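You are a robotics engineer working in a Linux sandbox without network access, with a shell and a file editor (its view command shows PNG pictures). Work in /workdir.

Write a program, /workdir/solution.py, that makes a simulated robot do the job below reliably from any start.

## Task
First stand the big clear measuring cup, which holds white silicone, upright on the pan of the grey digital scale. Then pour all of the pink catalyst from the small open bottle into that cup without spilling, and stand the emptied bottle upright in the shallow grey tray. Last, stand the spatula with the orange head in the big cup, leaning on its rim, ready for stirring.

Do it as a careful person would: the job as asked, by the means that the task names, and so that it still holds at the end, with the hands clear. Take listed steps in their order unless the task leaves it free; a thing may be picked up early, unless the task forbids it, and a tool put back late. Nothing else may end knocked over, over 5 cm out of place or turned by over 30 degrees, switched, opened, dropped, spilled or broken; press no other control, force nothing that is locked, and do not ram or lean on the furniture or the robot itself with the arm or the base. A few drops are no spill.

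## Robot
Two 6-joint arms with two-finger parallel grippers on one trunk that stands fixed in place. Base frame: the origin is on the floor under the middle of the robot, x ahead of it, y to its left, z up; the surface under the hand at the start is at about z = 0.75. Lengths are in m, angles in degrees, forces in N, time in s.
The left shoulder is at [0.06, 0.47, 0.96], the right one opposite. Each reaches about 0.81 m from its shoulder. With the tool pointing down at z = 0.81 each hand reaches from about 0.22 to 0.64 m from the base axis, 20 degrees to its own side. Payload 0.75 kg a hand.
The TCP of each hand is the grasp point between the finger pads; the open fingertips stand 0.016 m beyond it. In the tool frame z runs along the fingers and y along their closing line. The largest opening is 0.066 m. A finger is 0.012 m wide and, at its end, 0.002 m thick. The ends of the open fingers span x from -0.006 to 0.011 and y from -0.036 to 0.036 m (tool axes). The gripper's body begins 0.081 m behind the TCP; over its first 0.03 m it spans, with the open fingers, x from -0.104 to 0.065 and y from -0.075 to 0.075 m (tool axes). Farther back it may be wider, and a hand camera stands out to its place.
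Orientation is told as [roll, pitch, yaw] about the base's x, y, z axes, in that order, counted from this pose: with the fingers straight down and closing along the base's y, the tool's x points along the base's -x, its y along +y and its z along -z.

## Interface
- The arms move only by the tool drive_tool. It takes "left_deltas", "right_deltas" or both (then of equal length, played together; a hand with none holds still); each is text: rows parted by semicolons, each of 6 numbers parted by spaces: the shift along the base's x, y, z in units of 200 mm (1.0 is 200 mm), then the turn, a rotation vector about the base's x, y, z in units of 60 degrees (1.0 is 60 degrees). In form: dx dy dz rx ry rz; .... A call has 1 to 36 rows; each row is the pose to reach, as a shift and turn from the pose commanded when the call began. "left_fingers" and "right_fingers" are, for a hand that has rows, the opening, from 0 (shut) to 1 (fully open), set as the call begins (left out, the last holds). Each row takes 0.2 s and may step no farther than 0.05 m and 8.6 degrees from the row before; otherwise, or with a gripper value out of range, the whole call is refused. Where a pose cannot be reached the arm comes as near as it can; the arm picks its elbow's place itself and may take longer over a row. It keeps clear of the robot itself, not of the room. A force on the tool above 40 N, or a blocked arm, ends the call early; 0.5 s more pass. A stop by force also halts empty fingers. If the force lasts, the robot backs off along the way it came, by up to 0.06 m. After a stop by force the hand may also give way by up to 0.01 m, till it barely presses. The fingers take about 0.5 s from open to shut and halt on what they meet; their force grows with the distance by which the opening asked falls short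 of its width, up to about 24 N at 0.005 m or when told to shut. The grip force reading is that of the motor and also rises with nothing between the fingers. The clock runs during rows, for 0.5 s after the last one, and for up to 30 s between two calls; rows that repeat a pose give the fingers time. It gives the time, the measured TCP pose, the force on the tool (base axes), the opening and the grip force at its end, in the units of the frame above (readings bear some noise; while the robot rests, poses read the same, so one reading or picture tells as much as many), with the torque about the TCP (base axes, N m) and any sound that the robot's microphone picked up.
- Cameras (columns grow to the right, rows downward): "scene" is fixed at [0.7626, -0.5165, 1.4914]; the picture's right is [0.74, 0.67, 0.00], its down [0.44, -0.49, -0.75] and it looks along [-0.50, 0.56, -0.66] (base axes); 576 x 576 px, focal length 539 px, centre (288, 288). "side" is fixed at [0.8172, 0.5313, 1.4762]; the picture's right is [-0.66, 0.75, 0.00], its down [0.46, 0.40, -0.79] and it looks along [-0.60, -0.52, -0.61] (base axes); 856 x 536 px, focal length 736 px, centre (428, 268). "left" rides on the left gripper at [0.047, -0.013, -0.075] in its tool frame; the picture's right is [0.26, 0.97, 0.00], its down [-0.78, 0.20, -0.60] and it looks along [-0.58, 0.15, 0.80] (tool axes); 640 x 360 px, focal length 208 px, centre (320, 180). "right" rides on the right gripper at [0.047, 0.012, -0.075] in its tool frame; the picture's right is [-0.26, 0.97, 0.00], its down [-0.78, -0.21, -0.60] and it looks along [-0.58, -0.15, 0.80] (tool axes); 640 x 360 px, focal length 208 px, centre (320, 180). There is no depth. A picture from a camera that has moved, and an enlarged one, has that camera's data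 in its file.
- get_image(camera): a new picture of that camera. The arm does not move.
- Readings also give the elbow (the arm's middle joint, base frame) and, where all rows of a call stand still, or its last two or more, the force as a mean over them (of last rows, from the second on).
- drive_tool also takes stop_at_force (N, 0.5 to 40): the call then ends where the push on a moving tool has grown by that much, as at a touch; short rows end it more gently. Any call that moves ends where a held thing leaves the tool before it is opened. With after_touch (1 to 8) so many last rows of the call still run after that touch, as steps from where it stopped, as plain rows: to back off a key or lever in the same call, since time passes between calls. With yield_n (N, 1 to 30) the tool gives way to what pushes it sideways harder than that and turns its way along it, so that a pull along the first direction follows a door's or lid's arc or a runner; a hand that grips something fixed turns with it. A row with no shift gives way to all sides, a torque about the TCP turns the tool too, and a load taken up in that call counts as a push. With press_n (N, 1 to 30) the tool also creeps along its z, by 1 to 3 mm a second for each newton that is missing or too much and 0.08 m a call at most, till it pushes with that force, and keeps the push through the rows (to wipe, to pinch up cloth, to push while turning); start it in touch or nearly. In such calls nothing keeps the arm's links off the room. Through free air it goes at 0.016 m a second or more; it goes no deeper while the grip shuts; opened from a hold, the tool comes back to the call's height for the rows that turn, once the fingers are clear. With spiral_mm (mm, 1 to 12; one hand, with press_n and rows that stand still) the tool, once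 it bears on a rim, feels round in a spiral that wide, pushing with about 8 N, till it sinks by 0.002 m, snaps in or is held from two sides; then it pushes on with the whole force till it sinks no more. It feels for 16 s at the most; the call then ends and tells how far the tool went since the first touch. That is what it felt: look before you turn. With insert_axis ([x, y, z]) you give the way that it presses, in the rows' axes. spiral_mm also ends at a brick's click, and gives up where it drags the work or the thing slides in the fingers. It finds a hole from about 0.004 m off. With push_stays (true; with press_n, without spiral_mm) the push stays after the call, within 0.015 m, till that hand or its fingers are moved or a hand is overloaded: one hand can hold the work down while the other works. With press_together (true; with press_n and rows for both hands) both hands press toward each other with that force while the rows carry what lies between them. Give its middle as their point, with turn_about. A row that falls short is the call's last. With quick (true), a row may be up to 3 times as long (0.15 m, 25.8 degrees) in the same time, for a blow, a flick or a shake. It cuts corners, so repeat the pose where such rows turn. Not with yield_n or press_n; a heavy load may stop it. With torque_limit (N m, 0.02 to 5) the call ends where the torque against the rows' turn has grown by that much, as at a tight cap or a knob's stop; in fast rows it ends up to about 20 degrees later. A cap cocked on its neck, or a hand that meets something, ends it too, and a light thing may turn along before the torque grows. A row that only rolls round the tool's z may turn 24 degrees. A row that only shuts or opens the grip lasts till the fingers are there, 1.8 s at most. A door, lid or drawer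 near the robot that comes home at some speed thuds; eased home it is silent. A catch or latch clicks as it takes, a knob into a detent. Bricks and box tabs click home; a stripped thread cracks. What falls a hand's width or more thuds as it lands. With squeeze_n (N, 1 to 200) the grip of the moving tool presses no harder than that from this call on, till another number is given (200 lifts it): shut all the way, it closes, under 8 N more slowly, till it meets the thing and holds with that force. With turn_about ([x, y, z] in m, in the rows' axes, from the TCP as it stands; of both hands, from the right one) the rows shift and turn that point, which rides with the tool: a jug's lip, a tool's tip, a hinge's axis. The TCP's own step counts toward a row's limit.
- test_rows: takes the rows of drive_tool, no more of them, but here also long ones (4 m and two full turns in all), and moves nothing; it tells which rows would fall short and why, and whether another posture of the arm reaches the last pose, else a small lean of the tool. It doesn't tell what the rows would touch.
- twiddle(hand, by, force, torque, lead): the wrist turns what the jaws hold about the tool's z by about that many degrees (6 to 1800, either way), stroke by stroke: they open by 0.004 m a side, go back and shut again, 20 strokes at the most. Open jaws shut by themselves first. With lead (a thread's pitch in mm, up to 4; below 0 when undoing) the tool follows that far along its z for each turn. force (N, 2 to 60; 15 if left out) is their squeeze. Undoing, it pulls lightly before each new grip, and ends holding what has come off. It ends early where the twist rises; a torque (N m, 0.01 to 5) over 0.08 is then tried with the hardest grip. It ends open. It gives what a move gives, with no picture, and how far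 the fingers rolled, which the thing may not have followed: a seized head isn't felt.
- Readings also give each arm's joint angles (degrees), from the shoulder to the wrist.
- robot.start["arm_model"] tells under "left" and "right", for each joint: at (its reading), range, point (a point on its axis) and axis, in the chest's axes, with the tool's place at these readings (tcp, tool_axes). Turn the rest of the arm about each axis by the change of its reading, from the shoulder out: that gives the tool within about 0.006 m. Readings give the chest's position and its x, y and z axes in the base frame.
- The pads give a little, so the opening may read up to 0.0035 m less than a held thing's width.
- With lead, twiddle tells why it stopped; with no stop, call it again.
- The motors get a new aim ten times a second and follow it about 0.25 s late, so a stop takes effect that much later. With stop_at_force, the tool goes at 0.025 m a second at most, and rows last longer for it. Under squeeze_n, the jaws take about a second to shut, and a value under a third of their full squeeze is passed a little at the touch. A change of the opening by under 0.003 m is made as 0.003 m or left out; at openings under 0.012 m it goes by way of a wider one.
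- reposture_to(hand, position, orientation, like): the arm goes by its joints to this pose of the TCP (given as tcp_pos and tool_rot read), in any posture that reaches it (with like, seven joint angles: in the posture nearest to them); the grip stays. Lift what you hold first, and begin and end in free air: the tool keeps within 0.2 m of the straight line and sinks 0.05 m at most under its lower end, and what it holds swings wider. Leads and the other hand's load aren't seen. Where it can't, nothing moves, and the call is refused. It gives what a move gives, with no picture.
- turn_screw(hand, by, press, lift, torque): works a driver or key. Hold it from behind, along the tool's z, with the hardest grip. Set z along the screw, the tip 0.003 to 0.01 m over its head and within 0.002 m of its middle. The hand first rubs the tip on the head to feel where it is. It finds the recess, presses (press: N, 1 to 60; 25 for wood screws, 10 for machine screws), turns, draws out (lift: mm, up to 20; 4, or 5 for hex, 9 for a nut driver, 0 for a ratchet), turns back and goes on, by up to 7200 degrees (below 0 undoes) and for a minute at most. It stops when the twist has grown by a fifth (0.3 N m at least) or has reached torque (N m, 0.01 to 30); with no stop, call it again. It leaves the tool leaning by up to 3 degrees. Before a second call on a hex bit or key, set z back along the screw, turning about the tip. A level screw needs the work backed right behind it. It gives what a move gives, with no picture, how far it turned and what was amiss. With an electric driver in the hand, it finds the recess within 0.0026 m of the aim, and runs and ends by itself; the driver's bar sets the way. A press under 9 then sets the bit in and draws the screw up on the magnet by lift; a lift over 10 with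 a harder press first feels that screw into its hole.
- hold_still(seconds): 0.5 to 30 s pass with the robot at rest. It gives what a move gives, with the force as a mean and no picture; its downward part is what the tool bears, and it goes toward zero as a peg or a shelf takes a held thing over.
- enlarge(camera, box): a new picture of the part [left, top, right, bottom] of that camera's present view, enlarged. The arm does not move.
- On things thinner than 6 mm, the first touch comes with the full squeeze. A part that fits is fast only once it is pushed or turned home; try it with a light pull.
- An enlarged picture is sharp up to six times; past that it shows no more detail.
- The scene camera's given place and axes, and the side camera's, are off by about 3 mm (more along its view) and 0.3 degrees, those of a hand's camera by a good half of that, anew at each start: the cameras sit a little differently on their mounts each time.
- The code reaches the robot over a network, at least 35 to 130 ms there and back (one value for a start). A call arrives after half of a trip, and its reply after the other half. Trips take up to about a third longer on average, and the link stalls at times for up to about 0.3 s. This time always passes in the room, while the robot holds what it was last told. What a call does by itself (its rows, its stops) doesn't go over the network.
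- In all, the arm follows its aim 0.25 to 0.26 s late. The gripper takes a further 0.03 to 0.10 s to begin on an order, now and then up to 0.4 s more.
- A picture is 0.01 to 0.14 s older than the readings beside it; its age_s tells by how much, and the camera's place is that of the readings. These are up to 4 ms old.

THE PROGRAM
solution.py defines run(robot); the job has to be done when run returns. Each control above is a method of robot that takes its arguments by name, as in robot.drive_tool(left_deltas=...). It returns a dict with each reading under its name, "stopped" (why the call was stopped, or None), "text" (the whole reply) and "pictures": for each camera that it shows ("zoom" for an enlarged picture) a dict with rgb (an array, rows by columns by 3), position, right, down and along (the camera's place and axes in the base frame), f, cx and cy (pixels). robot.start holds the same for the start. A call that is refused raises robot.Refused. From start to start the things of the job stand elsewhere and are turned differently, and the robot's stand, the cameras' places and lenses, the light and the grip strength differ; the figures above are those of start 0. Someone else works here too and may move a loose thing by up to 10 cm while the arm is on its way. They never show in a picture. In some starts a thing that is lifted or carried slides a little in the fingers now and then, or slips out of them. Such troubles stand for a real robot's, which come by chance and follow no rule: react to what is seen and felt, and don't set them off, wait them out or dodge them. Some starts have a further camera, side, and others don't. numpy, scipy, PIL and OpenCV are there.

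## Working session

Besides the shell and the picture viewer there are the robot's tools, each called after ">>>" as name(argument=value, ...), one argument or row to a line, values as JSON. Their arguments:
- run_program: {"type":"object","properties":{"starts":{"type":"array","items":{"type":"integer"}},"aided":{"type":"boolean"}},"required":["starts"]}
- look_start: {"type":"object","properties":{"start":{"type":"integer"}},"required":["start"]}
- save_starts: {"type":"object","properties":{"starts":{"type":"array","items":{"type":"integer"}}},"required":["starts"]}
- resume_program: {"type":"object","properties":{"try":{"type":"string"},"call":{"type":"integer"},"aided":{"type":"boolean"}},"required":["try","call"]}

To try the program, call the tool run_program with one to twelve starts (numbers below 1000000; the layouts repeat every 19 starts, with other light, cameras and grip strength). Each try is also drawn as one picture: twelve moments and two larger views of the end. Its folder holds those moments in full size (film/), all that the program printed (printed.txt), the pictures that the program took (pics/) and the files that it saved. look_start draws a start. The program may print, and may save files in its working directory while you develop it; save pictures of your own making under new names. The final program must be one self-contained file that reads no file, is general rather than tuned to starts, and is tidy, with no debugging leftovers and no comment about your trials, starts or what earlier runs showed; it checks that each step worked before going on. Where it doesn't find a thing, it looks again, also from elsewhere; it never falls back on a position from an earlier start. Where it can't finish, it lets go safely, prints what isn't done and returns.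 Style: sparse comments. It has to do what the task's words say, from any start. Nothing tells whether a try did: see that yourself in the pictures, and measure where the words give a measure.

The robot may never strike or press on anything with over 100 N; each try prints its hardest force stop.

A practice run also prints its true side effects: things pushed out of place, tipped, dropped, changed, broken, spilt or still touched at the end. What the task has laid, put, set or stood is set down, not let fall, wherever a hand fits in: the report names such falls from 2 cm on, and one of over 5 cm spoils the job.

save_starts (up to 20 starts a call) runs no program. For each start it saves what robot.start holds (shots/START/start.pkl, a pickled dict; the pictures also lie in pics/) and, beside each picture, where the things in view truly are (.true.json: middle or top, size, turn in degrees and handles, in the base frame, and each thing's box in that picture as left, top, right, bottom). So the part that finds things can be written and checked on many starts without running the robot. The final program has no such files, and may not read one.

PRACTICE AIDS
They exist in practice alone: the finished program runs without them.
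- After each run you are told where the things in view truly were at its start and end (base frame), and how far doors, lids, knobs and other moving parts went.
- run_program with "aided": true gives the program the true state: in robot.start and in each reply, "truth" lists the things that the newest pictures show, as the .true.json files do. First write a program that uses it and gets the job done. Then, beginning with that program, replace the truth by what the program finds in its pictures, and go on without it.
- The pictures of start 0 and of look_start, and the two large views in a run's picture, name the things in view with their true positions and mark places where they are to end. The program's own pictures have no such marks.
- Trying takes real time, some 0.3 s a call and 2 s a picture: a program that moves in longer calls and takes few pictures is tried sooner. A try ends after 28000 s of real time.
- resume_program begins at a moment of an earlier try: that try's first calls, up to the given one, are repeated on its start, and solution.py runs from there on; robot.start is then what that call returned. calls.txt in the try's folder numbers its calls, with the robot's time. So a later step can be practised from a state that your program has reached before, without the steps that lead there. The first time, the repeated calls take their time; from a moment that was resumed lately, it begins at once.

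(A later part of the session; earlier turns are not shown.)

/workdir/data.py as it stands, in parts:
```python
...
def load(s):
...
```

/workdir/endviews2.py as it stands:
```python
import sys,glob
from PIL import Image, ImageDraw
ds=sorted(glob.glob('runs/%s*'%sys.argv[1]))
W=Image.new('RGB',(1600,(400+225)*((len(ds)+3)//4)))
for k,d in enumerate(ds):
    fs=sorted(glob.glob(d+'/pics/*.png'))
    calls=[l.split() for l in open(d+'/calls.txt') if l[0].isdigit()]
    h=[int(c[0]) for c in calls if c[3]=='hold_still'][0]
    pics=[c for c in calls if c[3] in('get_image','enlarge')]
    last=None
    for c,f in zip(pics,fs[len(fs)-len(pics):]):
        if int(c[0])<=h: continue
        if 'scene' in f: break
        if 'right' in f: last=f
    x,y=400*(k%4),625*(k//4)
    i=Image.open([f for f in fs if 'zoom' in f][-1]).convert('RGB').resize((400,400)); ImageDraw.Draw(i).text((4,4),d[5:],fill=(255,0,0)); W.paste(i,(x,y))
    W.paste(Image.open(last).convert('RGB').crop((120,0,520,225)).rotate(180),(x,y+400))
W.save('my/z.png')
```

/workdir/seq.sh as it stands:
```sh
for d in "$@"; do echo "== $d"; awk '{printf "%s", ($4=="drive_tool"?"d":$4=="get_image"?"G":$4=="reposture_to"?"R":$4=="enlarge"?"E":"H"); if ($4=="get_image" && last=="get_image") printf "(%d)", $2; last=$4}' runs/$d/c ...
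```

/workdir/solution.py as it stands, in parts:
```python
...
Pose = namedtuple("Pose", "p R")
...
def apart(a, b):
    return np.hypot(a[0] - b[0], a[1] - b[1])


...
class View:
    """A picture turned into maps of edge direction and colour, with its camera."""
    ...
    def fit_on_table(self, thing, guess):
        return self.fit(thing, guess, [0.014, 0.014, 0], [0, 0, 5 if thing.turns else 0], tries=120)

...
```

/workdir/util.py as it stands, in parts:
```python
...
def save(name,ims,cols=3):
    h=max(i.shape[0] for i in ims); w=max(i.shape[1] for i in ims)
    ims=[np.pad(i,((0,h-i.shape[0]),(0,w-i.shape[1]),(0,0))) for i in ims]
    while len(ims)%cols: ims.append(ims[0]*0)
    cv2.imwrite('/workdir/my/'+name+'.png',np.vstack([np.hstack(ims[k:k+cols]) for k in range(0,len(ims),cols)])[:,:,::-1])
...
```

View /workdir/my/z2.png

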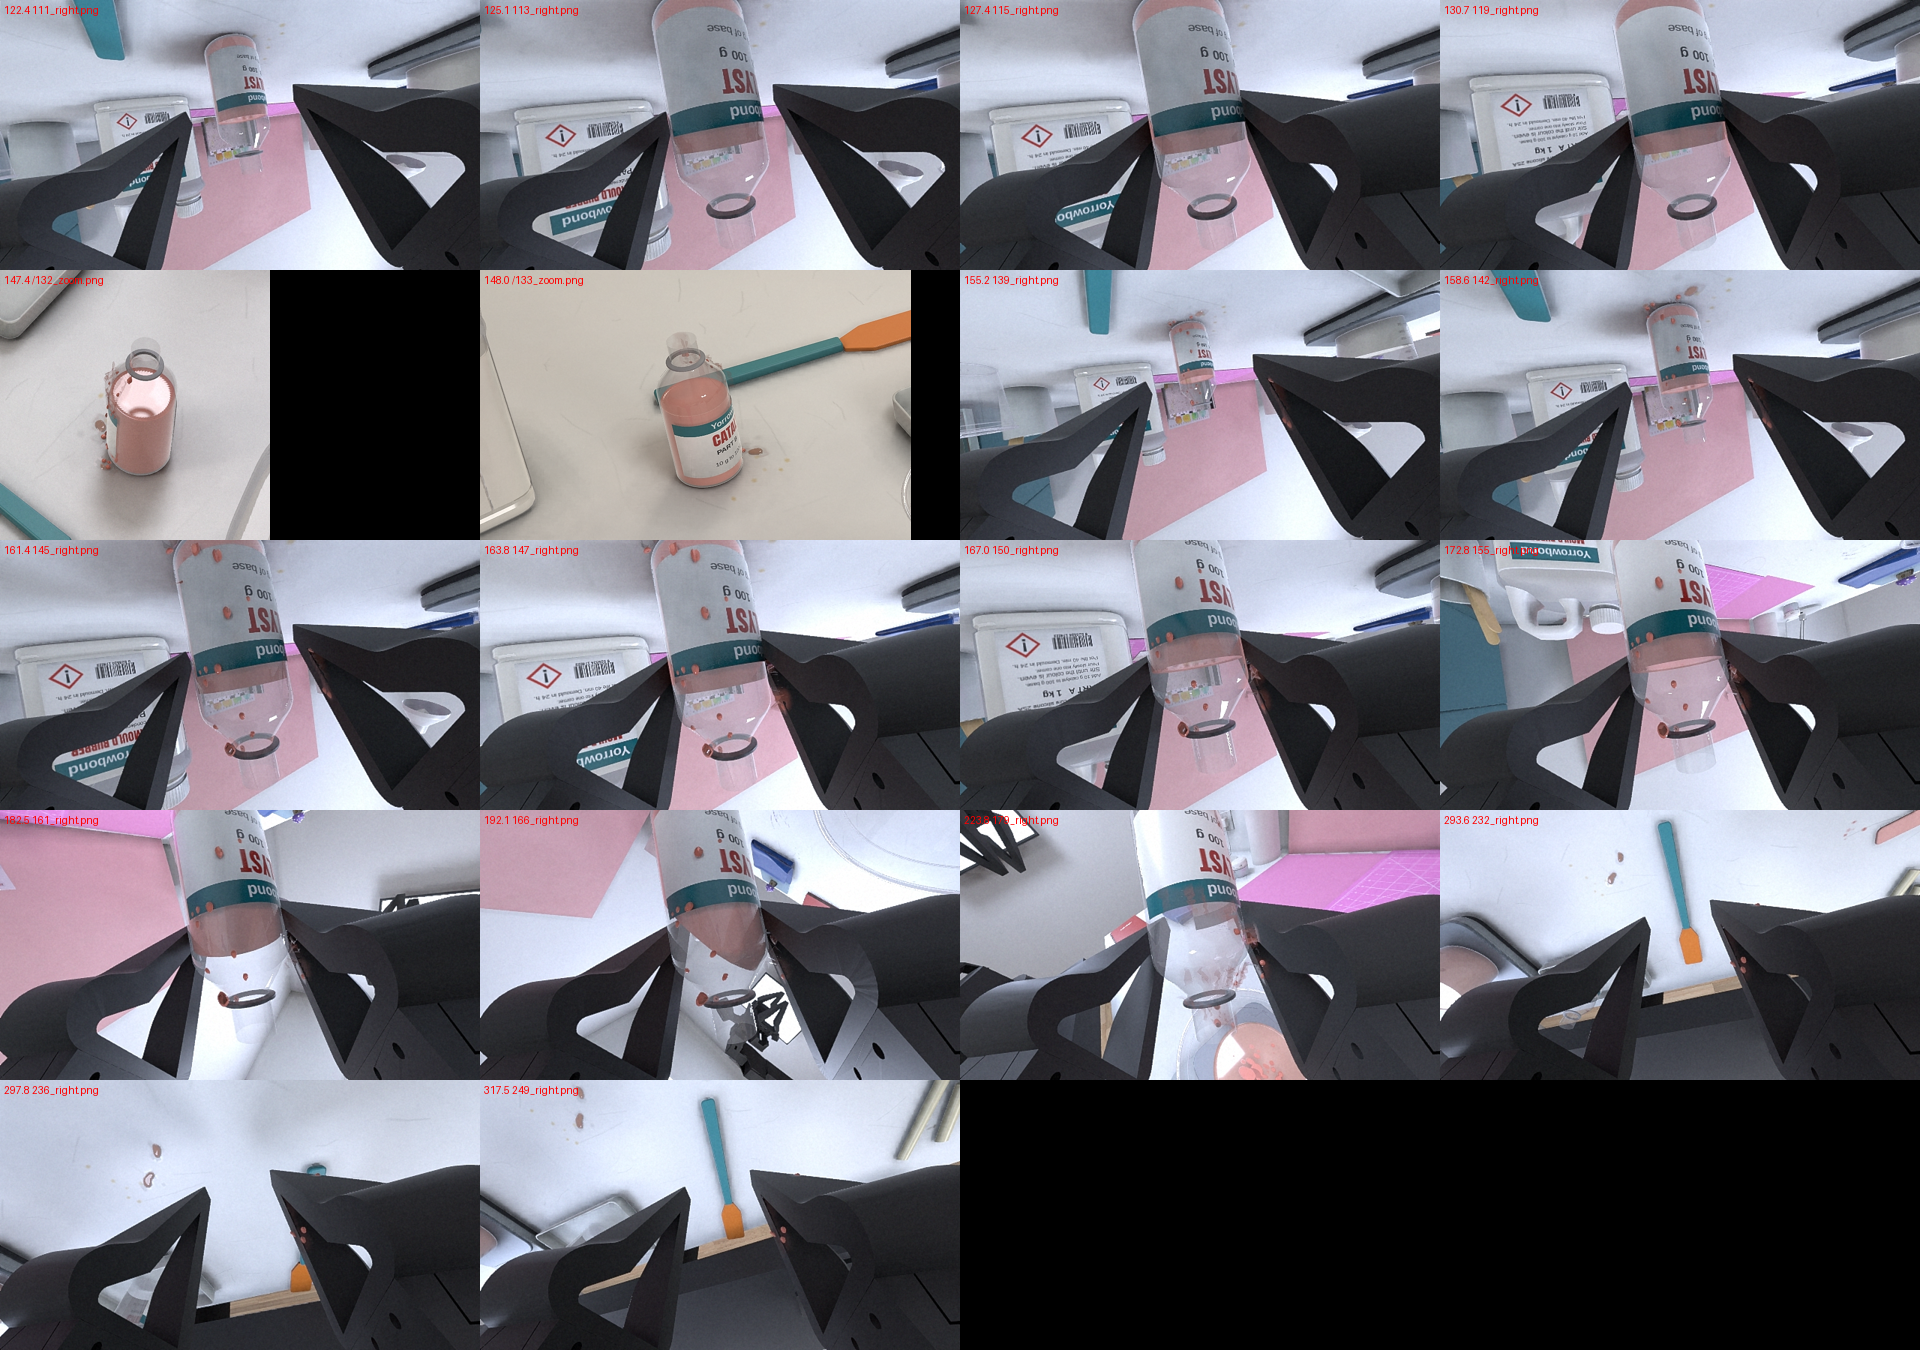

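>>> run_program(
  starts=[154,155,156,157,158,159,160,161],
)

```text
start 154: the program ran to its end; ended at 393 s after 272 calls; force stops 0; side effects: none; picture: runs/060_start154/film.png
truly, at the start (base frame, m): big measuring cup middle [0.363, 0.437, 0.811], turned 78.0 degrees; scale pan top [0.392, 0.15, 0.775], turned -88.0 degrees; catalyst bottle middle [0.539, -0.015, 0.804], turned -154.0 degrees; drying tray middle [0.326, -0.003, 0.761], turned 1.0 degrees; mixing spatula middle [0.414, -0.24, 0.754], turned -9.0 degrees; scale power key middle [0.301, 0.197, 0.772], slid to -0.0 (shut 0.0, open 0.002); digital scale middle [0.37, 0.15, 0.762], turned -90.0 degrees; scale tare key middle [0.301, 0.103, 0.772], slid to -0.0 (shut 0.0, open 0.002); hot glue stick middle [0.28, -0.525, 0.755], turned -15.0 degrees; hot glue stick middle [0.27, -0.555, 0.755], turned -2.0 degrees; used stick with cured rubber on it middle [0.4, -0.55, 0.751], turned -78.0 degrees
truly, at the end (base frame, m): big measuring cup middle [0.396, 0.143, 0.836], turned 50.0 degrees; scale pan top [0.392, 0.15, 0.775], turned -88.0 degrees; catalyst bottle middle [0.294, -0.014, 0.808], turned -136.0 degrees; drying tray middle [0.327, -0.002, 0.761], turned 1.0 degrees; mixing spatula middle [0.397, 0.169, 0.874], turned -93.0 degrees; hot glue stick middle [0.28, -0.525, 0.755], turned -15.0 degrees; hot glue stick middle [0.27, -0.555, 0.755], turned -2.0 degrees; used stick with cured rubber on it middle [0.4, -0.55, 0.751], turned -78.0 degrees; scale power key middle [0.301, 0.197, 0.772], slid to -0.0 (shut 0.0, open 0.002); small measuring cup middle [0.58, -0.375, 0.788], turned -70.0 degrees; glue gun trigger middle [0.31, -0.697, 0.766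], turned to -0.0 degrees (shut 0.0, open 20.0); silicone can cap middle [0.61, -0.186, 0.92], turned -82.0 degrees; cordless glue gun middle [0.303, -0.705, 0.766], turned -70.0 degrees; digital scale middle [0.37, 0.15, 0.762], turned -90.0 degrees; scale tare key middle [0.301, 0.103, 0.772], slid to -0.0 (shut 0.0, open 0.002); can of silicone middle [0.615, -0.218, 0.843], turned -82.0 degrees
truly, parts that move: scale power key slides from 0 (shut) to 2 (open) mm: -0 at the start, -0 to -0 on the way, -0 at the end; scale tare key slides from 0 (shut) to 2 (open) mm: -0 at the start, -0 to -0 on the way, -0 at the end; glue gun trigger turns from 0 (shut) to 20 (open) degrees: -0 at the start, -0 to -0 on the way, -0 at the end

start 155: the program ran to its end; ended at 332 s after 235 calls; force stops 0; side effects: none; picture: runs/060_start155/film.png
truly, at the start (base frame, m): big measuring cup middle [0.283, 0.321, 0.811], turned -17.0 degrees; scale pan top [0.342, 0.05, 0.775], turned -88.0 degrees; catalyst bottle middle [0.47, -0.04, 0.804], turned -135.0 degrees; drying tray middle [0.298, -0.126, 0.761], turned -1.0 degrees; mixing spatula middle [0.361, -0.346, 0.754], turned 65.0 degrees; scale tare key middle [0.251, 0.003, 0.772], slid to -0.0 (shut 0.0, open 0.002); scale power key middle [0.251, 0.097, 0.772], slid to -0.0 (shut 0.0, open 0.002); digital scale middle [0.32, 0.05, 0.762], turned -90.0 degrees; silicone can cap middle [0.56, -0.286, 0.92], turned -82.0 degrees
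truly, at the end (base frame, m): big measuring cup middle [0.345, 0.043, 0.836], turned -30.0 degrees; scale pan top [0.342, 0.05, 0.775], turned -88.0 degrees; catalyst bottle middle [0.295, -0.141, 0.808], turned -127.0 degrees; drying tray middle [0.299, -0.124, 0.761], turned -1.0 degrees; mixing spatula middle [0.368, 0.056, 0.875], turned -148.0 degrees; silicone can cap middle [0.56, -0.286, 0.92], turned -82.0 degrees; can of silicone middle [0.565, -0.318, 0.843], turned -82.0 degrees; small measuring cup middle [0.53, -0.475, 0.788], turned -70.0 degrees; hot glue stick middle [0.23, -0.625, 0.755], turned -15.0 degrees; used stick with cured rubber on it middle [0.35, -0.65, 0.751], turned -78.0 degrees; hot glue stick middle [0.22, -0.655, 0.755], turned -2.0 degrees; microfibre cloth middle [0.515, 0.568, 0.761], its own corners [[0.439, 0.651, 0.753], [0.435, 0.641, 0.759], [0.423, 0.636, 0.762], [0.445, 0.652, 0.77]], 27% lying open; wooden mixing stick middle [0.634, -0.485, 0.827], turned -164.0 degrees; wooden mixing stick middle [0.651, -0.448, 0.827], turned 102.0 degrees; notebook middle [0.265, 0.735, 0.756], turned 7.0 degrees; degasser pump key middle [0.708, -0.609, 1.052], slid to -0.0 (shut 0.0, open 0.002)
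truly, parts that move: scale tare key slides from 0 (shut) to 2 (open) mm: -0 at the start, -0 to -0 on the way, -0 at the end; scale power key slides from 0 (shut) to 2 (open) mm: -0 at the start, -0 to -0 on the way, -0 at the end; glue gun trigger turns from 0 (shut) to 20 (open) degrees: -0 at the start, -0 to -0 on the way, -0 at the end; degasser pump key slides from 0 (shut) to 2 (open) mm: -0 at the start, -0 to -0 on the way, -0 at the end

start 156: the program ran to its end; ended at 331 s after 234 calls; force stops 0; side effects: none; picture: runs/060_start156/film.png
truly, at the start (base frame, m): big measuring cup middle [0.468, 0.412, 0.811], turned 40.0 degrees; scale pan top [0.442, 0.15, 0.775], turned -88.0 degrees; catalyst bottle middle [0.502, -0.075, 0.804], turned -4.0 degrees; drying tray middle [0.325, -0.022, 0.761], turned 15.0 degrees; mixing spatula middle [0.499, -0.264, 0.754], turned -162.0 degrees; scale power key middle [0.351, 0.197, 0.772], slid to -0.0 (shut 0.0, open 0.002); scale tare key middle [0.351, 0.103, 0.772], slid to -0.0 (shut 0.0, open 0.002); hot glue stick middle [0.33, -0.525, 0.755], turned -15.0 degrees; hot glue stick middle [0.32, -0.555, 0.755], turned -2.0 degrees; digital scale middle [0.42, 0.15, 0.762], turned -90.0 degrees; used stick with cured rubber on it middle [0.45, -0.55, 0.751], turned -78.0 degrees
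truly, at the end (base frame, m): big measuring cup middle [0.441, 0.147, 0.836], turned 13.0 degrees; scale pan top [0.442, 0.15, 0.775], turned -88.0 degrees; catalyst bottle middle [0.326, -0.019, 0.808], turned 16.0 degrees; drying tray middle [0.327, -0.02, 0.761], turned 15.0 degrees; mixing spatula middle [0.464, 0.16, 0.874], turned -151.0 degrees; hot glue stick middle [0.33, -0.525, 0.755], turned -15.0 degrees; hot glue stick middle [0.32, -0.555, 0.755], turned -2.0 degrees; used stick with cured rubber on it middle [0.45, -0.55, 0.751], turned -78.0 degrees; scale power key middle [0.351, 0.197, 0.772], slid to -0.0 (shut 0.0, open 0.002); glue gun trigger middle [0.36, -0.697, 0.766], turned to -0.0 degrees (shut 0.0, open 20.0); cordless glue gun middle [0.353, -0.705, 0.766], turned -70.0 degrees; digital scale middle [0.42, 0.15, 0.762], turned -90.0 degrees; small measuring cup middle [0.63, -0.375, 0.788], turned -70.0 degrees
truly, parts that move: scale power key slides from 0 (shut) to 2 (open) mm: -0 at the start, -0 to -0 on the way, -0 at the end; scale tare key slides from 0 (shut) to 2 (open) mm: -0 at the start, -0 to -0 on the way, -0 at the end; glue gun trigger turns from 0 (shut) to 20 (open) degrees: -0 at the start, -0 to -0 on the way, -0 at the end; top pedestal drawer slides from 0 (shut) to 455 (open) mm: 0 at the start, 0 to 0 on the way, 0 at the end

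start 157: the program ran to its end; ended at 345 s after 247 calls; force stops 0; side effects: none; picture: runs/060_start157/film.png
truly, at the start (base frame, m): big measuring cup middle [0.517, 0.29, 0.811], turned -73.0 degrees; scale pan top [0.492, 0.1, 0.775], turned -88.0 degrees; catalyst bottle middle [0.593, -0.148, 0.804], turned 75.0 degrees; drying tray middle [0.363, -0.112, 0.761], turned -45.0 degrees; mixing spatula middle [0.492, -0.263, 0.754], turned -170.0 degrees; scale power key middle [0.401, 0.147, 0.772], slid to -0.0 (shut 0.0, open 0.002); scale tare key middle [0.401, 0.053, 0.772], slid to -0.0 (shut 0.0, open 0.002); digital scale middle [0.47, 0.1, 0.762], turned -90.0 degrees
truly, at the end (base frame, m): big measuring cup middle [0.49, 0.099, 0.836], turned -85.0 degrees; scale pan top [0.492, 0.1, 0.775], turned -88.0 degrees; catalyst bottle middle [0.365, -0.111, 0.808], turned 94.0 degrees; drying tray middle [0.364, -0.111, 0.761], turned -45.0 degrees; mixing spatula middle [0.514, 0.11, 0.874], turned -156.0 degrees; hot glue stick middle [0.38, -0.575, 0.755], turned -15.0 degrees; hot glue stick middle [0.37, -0.605, 0.755], turned -2.0 degrees; used stick with cured rubber on it middle [0.5, -0.6, 0.751], turned -78.0 degrees; scale power key middle [0.401, 0.147, 0.772], slid to -0.0 (shut 0.0, open 0.002)
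truly, parts that move: scale power key slides from 0 (shut) to 2 (open) mm: -0 at the start, -0 to -0 on the way, -0 at the end; scale tare key slides from 0 (shut) to 2 (open) mm: -0 at the start, -0 to -0 on the way, -0 at the end

start 158: the program ran to its end; ended at 338 s after 238 calls; force stops 0; side effects: none; picture: runs/060_start158/film.png
truly, at the start (base frame, m): big measuring cup middle [0.443, 0.26, 0.811], turned 71.0 degrees; scale pan top [0.442, 0.1, 0.775], turned -88.0 degrees; catalyst bottle middle [0.454, -0.047, 0.804], turned -75.0 degrees; drying tray middle [0.308, -0.079, 0.761], turned 175.0 degrees; mixing spatula middle [0.416, -0.306, 0.754], turned -7.0 degrees; scale power key middle [0.351, 0.147, 0.772], slid to -0.0 (shut 0.0, open 0.002); scale tare key middle [0.351, 0.053, 0.772], slid to -0.0 (shut 0.0, open 0.002); digital scale middle [0.42, 0.1, 0.762], turned -90.0 degrees
truly, at the end (base frame, m): big measuring cup middle [0.444, 0.094, 0.836], turned 67.0 degrees; scale pan top [0.442, 0.1, 0.775], turned -88.0 degrees; catalyst bottle middle [0.31, -0.073, 0.808], turned -66.0 degrees; drying tray middle [0.309, -0.078, 0.761], turned 175.0 degrees; mixing spatula middle [0.446, 0.12, 0.874], turned -95.0 degrees; hot glue stick middle [0.33, -0.575, 0.755], turned -15.0 degrees; hot glue stick middle [0.32, -0.605, 0.755], turned -2.0 degrees; used stick with cured rubber on it middle [0.45, -0.6, 0.751], turned -78.0 degrees; scale power key middle [0.351, 0.147, 0.772], slid to -0.0 (shut 0.0, open 0.002); silicone can cap middle [0.66, -0.236, 0.92], turned -82.0 degrees; small measuring cup middle [0.63, -0.425, 0.788], turned -70.0 degrees
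truly, parts that move: scale power key slides from 0 (shut) to 2 (open) mm: -0 at the start, -0 to -0 on the way, -0 at the end; scale tare key slides from 0 (shut) to 2 (open) mm: -0 at the start, -0 to -0 on the way, -0 at the end

start 159: the program ran to its end; ended at 346 s after 250 calls; force stops 0; side effects: none; picture: runs/060_start159/film.png
truly, at the start (base frame, m): big measuring cup middle [0.404, 0.28, 0.811], turned -14.0 degrees; scale pan top [0.392, 0.1, 0.775], turned -88.0 degrees; catalyst bottle middle [0.495, -0.13, 0.804], turned -125.0 degrees; drying tray middle [0.335, -0.109, 0.761], turned -42.0 degrees; mixing spatula middle [0.433, -0.356, 0.754], turned -115.0 degrees; scale power key middle [0.301, 0.147, 0.772], slid to -0.0 (shut 0.0, open 0.002); scale tare key middle [0.301, 0.053, 0.772], slid to -0.0 (shut 0.0, open 0.002); digital scale middle [0.37, 0.1, 0.762], turned -90.0 degrees; silicone can cap middle [0.61, -0.236, 0.92], turned -82.0 degrees
truly, at the end (base frame, m): big measuring cup middle [0.392, 0.097, 0.836], turned -19.0 degrees; scale pan top [0.392, 0.1, 0.775], turned -88.0 degrees; catalyst bottle middle [0.336, -0.105, 0.808], turned -112.0 degrees; drying tray middle [0.336, -0.107, 0.761], turned -41.0 degrees; mixing spatula middle [0.391, 0.123, 0.874], turned -86.0 degrees; hot glue stick middle [0.28, -0.575, 0.755], turned -15.0 degrees; hot glue stick middle [0.27, -0.605, 0.755], turned -2.0 degrees; used stick with cured rubber on it middle [0.4, -0.6, 0.751], turned -78.0 degrees; silicone can cap middle [0.61, -0.236, 0.92], turned -82.0 degrees; small measuring cup middle [0.58, -0.425, 0.788], turned -70.0 degrees; scale power key middle [0.301, 0.147, 0.772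], slid to -0.0 (shut 0.0, open 0.002); can of silicone middle [0.615, -0.268, 0.843], turned -82.0 degrees; glue gun trigger middle [0.31, -0.747, 0.766], turned to -0.0 degrees (shut 0.0, open 20.0)
truly, parts that move: scale power key slides from 0 (shut) to 2 (open) mm: -0 at the start, -0 to -0 on the way, -0 at the end; scale tare key slides from 0 (shut) to 2 (open) mm: -0 at the start, -0 to -0 on the way, -0 at the end; glue gun trigger turns from 0 (shut) to 20 (open) degrees: -0 at the start, -0 to -0 on the way, -0 at the end

start 160: the program ran to its end; ended at 362 s after 245 calls; force stops 0; side effects: none; picture: runs/060_start160/film.png
truly, at the start (base frame, m): big measuring cup middle [0.486, 0.244, 0.811], turned 167.0 degrees; scale pan top [0.392, 0.05, 0.775], turned -88.0 degrees; catalyst bottle middle [0.544, -0.073, 0.804], turned -124.0 degrees; drying tray middle [0.409, -0.137, 0.761], turned 101.0 degrees; mixing spatula middle [0.281, -0.357, 0.754], turned -55.0 degrees; scale power key middle [0.301, 0.097, 0.772], slid to -0.0 (shut 0.0, open 0.002); scale tare key middle [0.301, 0.003, 0.772], slid to -0.0 (shut 0.0, open 0.002); digital scale middle [0.37, 0.05, 0.762], turned -90.0 degrees; silicone can cap middle [0.61, -0.286, 0.92], turned -82.0 degrees
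truly, at the end (base frame, m): big measuring cup middle [0.395, 0.047, 0.836], turned 160.0 degrees; scale pan top [0.392, 0.05, 0.775], turned -88.0 degrees; catalyst bottle middle [0.414, -0.136, 0.808], turned -120.0 degrees; drying tray middle [0.41, -0.136, 0.761], turned 101.0 degrees; mixing spatula middle [0.398, 0.073, 0.874], turned -98.0 degrees; silicone can cap middle [0.61, -0.286, 0.92], turned -82.0 degrees; hot glue stick middle [0.28, -0.625, 0.755], turned -15.0 degrees; hot glue stick middle [0.27, -0.655, 0.755], turned -2.0 degrees; used stick with cured rubber on it middle [0.4, -0.65, 0.751], turned -78.0 degrees; small measuring cup middle [0.58, -0.475, 0.788], turned -70.0 degrees; can of silicone middle [0.615, -0.318, 0.843], turned -82.0 degrees; microfibre cloth middle [0.565, 0.568, 0.761], its own corners [[0.489, 0.651, 0.753], [0.485, 0.641, 0.759], [0.473, 0.636, 0.762], [0.495, 0.652, 0.77]], 27% lying open; notebook middle [0.315, 0.735, 0.756], turned 7.0 degrees
truly, parts that move: scale power key slides from 0 (shut) to 2 (open) mm: -0 at the start, -0 to -0 on the way, -0 at the end; scale tare key slides from 0 (shut) to 2 (open) mm: -0 at the start, -0 to -0 on the way, -0 at the end

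start 161: the program ran to its end; ended at 326 s after 236 calls; force stops 0; side effects: none; picture: runs/060_start161/film.png
truly, at the start (base frame, m): big measuring cup middle [0.302, 0.36, 0.811], turned -105.0 degrees; scale pan top [0.392, 0.15, 0.775], turned -88.0 degrees; catalyst bottle middle [0.506, 0.091, 0.804], turned 121.0 degrees; drying tray middle [0.365, -0.024, 0.761], turned -9.0 degrees; mixing spatula middle [0.353, -0.187, 0.754], turned -171.0 degrees; scale power key middle [0.301, 0.197, 0.772], slid to -0.0 (shut 0.0, open 0.002); digital scale middle [0.37, 0.15, 0.762], turned -90.0 degrees; hot glue stick middle [0.28, -0.525, 0.755], turned -15.0 degrees; hot glue stick middle [0.27, -0.555, 0.755], turned -2.0 degrees; used stick with cured rubber on it middle [0.4, -0.55, 0.751], turned -78.0 degrees; scale tare key middle [0.301, 0.103, 0.772], slid to -0.0 (shut 0.0, open 0.002)
truly, at the end (base frame, m): big measuring cup middle [0.391, 0.14, 0.836], turned -125.0 degrees; scale pan top [0.392, 0.15, 0.775], turned -88.0 degrees; catalyst bottle middle [0.363, -0.032, 0.808], turned 127.0 degrees; drying tray middle [0.365, -0.024, 0.761], turned -9.0 degrees; mixing spatula middle [0.411, 0.156, 0.874], turned -143.0 degrees; hot glue stick middle [0.28, -0.525, 0.755], turned -15.0 degrees; hot glue stick middle [0.27, -0.555, 0.755], turned -2.0 degrees; used stick with cured rubber on it middle [0.4, -0.55, 0.751], turned -78.0 degrees; scale power key middle [0.301, 0.197, 0.772], slid to -0.0 (shut 0.0, open 0.002); small measuring cup middle [0.58, -0.375, 0.788], turned -70.0 degrees; glue gun trigger middle [0.31, -0.697, 0.766], turned to -0.0 degrees (shut 0.0, open 20.0); cordless glue gun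 middle [0.303, -0.705, 0.766], turned -70.0 degrees; silicone can cap middle [0.61, -0.186, 0.92], turned -82.0 degrees; digital scale middle [0.37, 0.15, 0.762], turned -90.0 degrees; can of silicone middle [0.615, -0.218, 0.843], turned -82.0 degrees; scale tare key middle [0.301, 0.103, 0.772], slid to -0.0 (shut 0.0, open 0.002)
truly, parts that move: scale power key slides from 0 (shut) to 2 (open) mm: -0 at the start, -0 to -0 on the way, -0 at the end; scale tare key slides from 0 (shut) to 2 (open) mm: -0 at the start, -0 to -0 on the way, -0 at the end; glue gun trigger turns from 0 (shut) to 20 (open) degrees: -0 at the start, -0 to -0 on the way, -0 at the end
```

```bash
cd /workdir && for d in runs/060_*; do echo -n "$d: [$(cat $d/printed.txt)] "; done; echo; sh seq.sh $(ls runs | grep -E '^0(59|60)') | grep -v '^$' | paste - - | awk '{n=gsub(/GG\(/,"GG(",$3); print $2, n}' | tr '\n' ';'; echo; sh seq.sh 060_start154 060_start157 060_start159 060_start160; python endviews2.py 060
```

```text
runs/060_start154: [] runs/060_start155: [] runs/060_start156: [] runs/060_start157: [] runs/060_start158: [] runs/060_start159: [] runs/060_start160: [] runs/060_start161: [] 
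059_start146 8;059_start147 7;059_start148 7;059_start149 8;059_start150 8;059_start151 7;059_start152 10;059_start153 8;060_start154 9;060_start155 7;060_start156 7;060_start157 8;060_start158 7;060_start159 11;060_start160 8;060_start161 8;
== 060_start154
RRdGG(5)EERdGG(17)G(17)EdRdGddGdGdGdGdGEEdddGG(49)dddddddddddddddddGdREEdGG(77)EERdRdGG(93)G(93)EEdRdRdGdGG(106)EEdRdRddGddddGddGdGddGdRdGEddRdGdddEGddddddddHGddddRdddRdGdRdEEGdRddEEGddddddddddddGddRdREEdGG(256)EERdGdGdddddddddddGdGdGddddRdGG(294)EERdGddGddddddddddGdGdGddddEEGG(335)EEdRdGddRddRddEGddRddddddddddHddREEE
== 060_start157
RRdGG(5)EERdGG(19)G(19)EEdRddGddGdGdGddGdGEdddGG(48)ddddddddddddddddGdREEGG(73)EEdGG(78)EERdRdGG(94)G(94)EEdRdRdGdGG(106)EEdRdRddGddGdGdGddGdRdGEEdddGddRddEGddRddddRddddHGdddRddddGdRdRdEGdRdddEGddddddddddddddGddRdREdGG(254)EERdGddGddddddddddGdGddGdddEEdRdGdddEGddddRddddddddddddddddHddREE
== 060_start159
RRdGG(6)ERdGG(18)G(18)EEdRddGdGdGdGdGddGEddGG(46)dddddddddddddddddGdREEGG(72)EEdGG(76)EERdRdGG(93)G(93)EEdRdRdGdGG(105)EEdRdRddGddGdGdGddGdRdGEdRddGdddEGddddddddHGddddddGdRdEGdRdddEGdddddddddddddddGddRdREdGG(244)EERdGddGddddddddddGdGddGdddEEGG(281)EEdRdGdddEEGG(303)EEEEGdddddddddddddddddHdRddREEGG(342)EEE
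== 060_start160
RRdGG(6)EERdGG(20)G(20)EEdRdGddGddGdGddGdGEEddGG(52)dddddddddddddddddGdREEGG(79)EEdGG(84)EERdRdGG(101)G(101)EEdRdRdGdGG(114)EEdRdRddGddGdGdGddGdRdGEdRddGdddddEGddddddddHGddddddGdRdEGdRdddEEGddddddddddddddGddRdREEdGG(264)EERdGdGdddddddddddddGdGdGddddEdRdGddddEGddddddddddddddddddddHddRdREE
```

View /workdir/my/z.png

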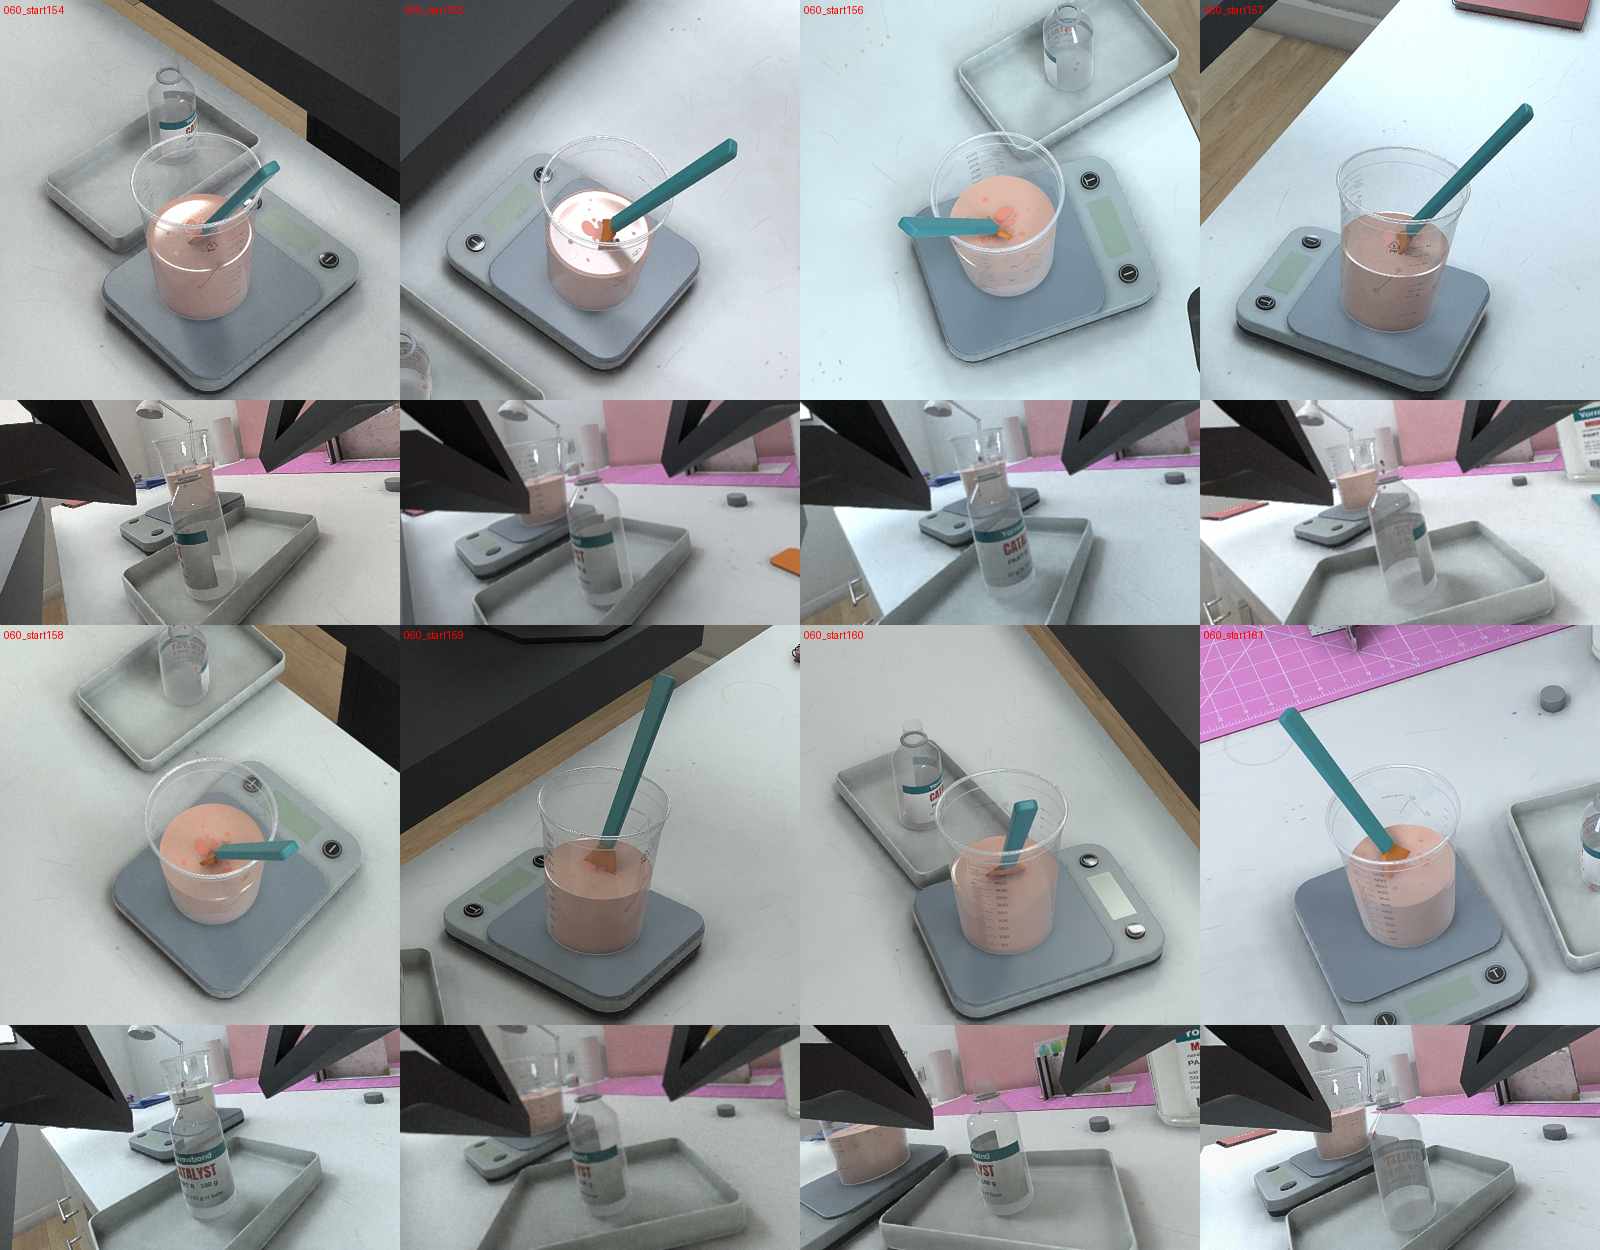

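```bash
cd /workdir && awk '$2>274 && $2<296' runs/060_start154/calls.txt | tr '\n' ';'; echo; python - <<'E'
import glob, json, numpy as np
from PIL import Image, ImageDraw
import solution as S, old_solution as O
def listing(d):
    fs=sorted(glob.glob(d+'/pics/*.png'))
    calls=[l.split() for l in open(d+'/calls.txt') if l[0].isdigit()]
    pics=[c for c in calls if c[3] in('get_image','enlarge')]
    return list(zip(pics,fs[len(fs)-len(pics):]))
sel=[(c,f) for c,f in listing('runs/060_start154') if ('right' in f and 274<float(c[1])<308) or ('zoom' in f and (256<float(c[1])<262 or 294<float(c[1])<300))]
z=[(c,f) for c,f in listing('runs/060_start159') if 'zoom' in f and float(c[1])>275]
true=S.Pose(np.array([.392,.097,.775]),np.eye(3))
for c,f in z:
    j=json.load(open(f[:-4]+'.json')); j['rgb']=np.array(Image.open(f).convert('RGB'))
    (p,s),(po,so)=S.View(j).fit_on_table(S.MIXTURE,true),O.View(j).fit_on_table(O.MIXTURE,true)
    print(c[1],'%.2f (old %.2f) %.0f mm'%(s,so,1e3*S.apart(p.p,true.p)),end='; ')
sel+=z[:2]
W=Image.new('RGB',(1600,225*((len(sel)+3)//4)))
for k,(c,f) in enumerate(sel):
    i=Image.open(f).convert('RGB'); i.thumbnail((400,225)); ImageDraw.Draw(i).text((4,4),f[14:17]+' '+c[1]+' '+f[-13:],fill=(255,0,0)); W.paste(i,(400*(k%4),225*(k//4)))
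W.save('my/z2.png')
E
```

```text
187 274.4 s drive_tool;188 275.4 s drive_tool;189 276.5 s drive_tool;190 277.6 s drive_tool;191 278.6 s drive_tool;192 279.6 s drive_tool;193 279.8 s get_image;194 281.8 s drive_tool;195 281.9 s get_image;196 283.8 s drive_tool;197 283.9 s get_image;198 286.7 s drive_tool;199 288.3 s drive_tool;200 289.3 s drive_tool;201 291.4 s drive_tool;202 292.8 s reposture_to;203 294.3 s drive_tool;204 294.4 s get_image;205 294.6 s get_image;
279.4 0.42 (old 0.43) 7 mm; 279.9 0.37 (old 0.37) 3 mm; 282.5 0.51 (old 0.51) 7 mm; 283.1 0.36 (old 0.36) 2 mm; 301.8 0.43 (old 0.43) 7 mm; 302.5 0.27 (old 0.27) 1 mm; 305.1 0.39 (old 0.40) 8 mm; 305.7 0.30 (old 0.30) 1 mm; 306.6 0.49 (old 0.49) 7 mm; 307.2 0.27 (old 0.27) 0 mm; 341.2 0.44 (old 0.45) 7 mm; 341.8 0.38 (old 0.38) 2 mm; 344.3 0.49 (old 0.49) 6 mm; 344.9 0.38 (old 0.38) 3 mm; 345.8 0.46 (old 0.46) 6 mm; 
```

View /workdir/my/z2.png

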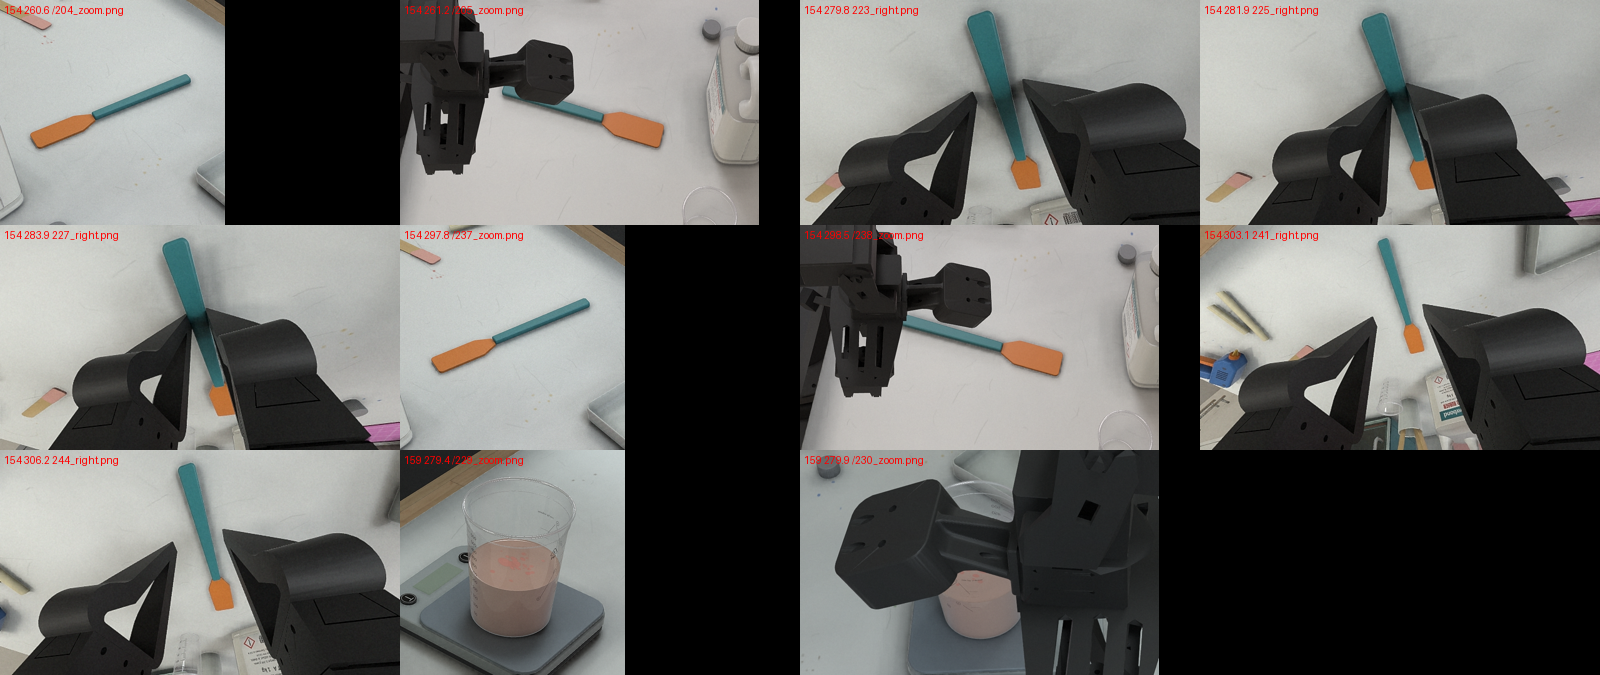

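```bash
cd /workdir && md5sum solution.py src_059/solution_final.py && python -c "import solution; print(callable(solution.run))" && rm -f old_solution.py new_vision.py
```

```text
b56ca766665dbe899f42c03e3bd1ba5a  solution.py
b56ca766665dbe899f42c03e3bd1ba5a  src_059/solution_final.py
True
```

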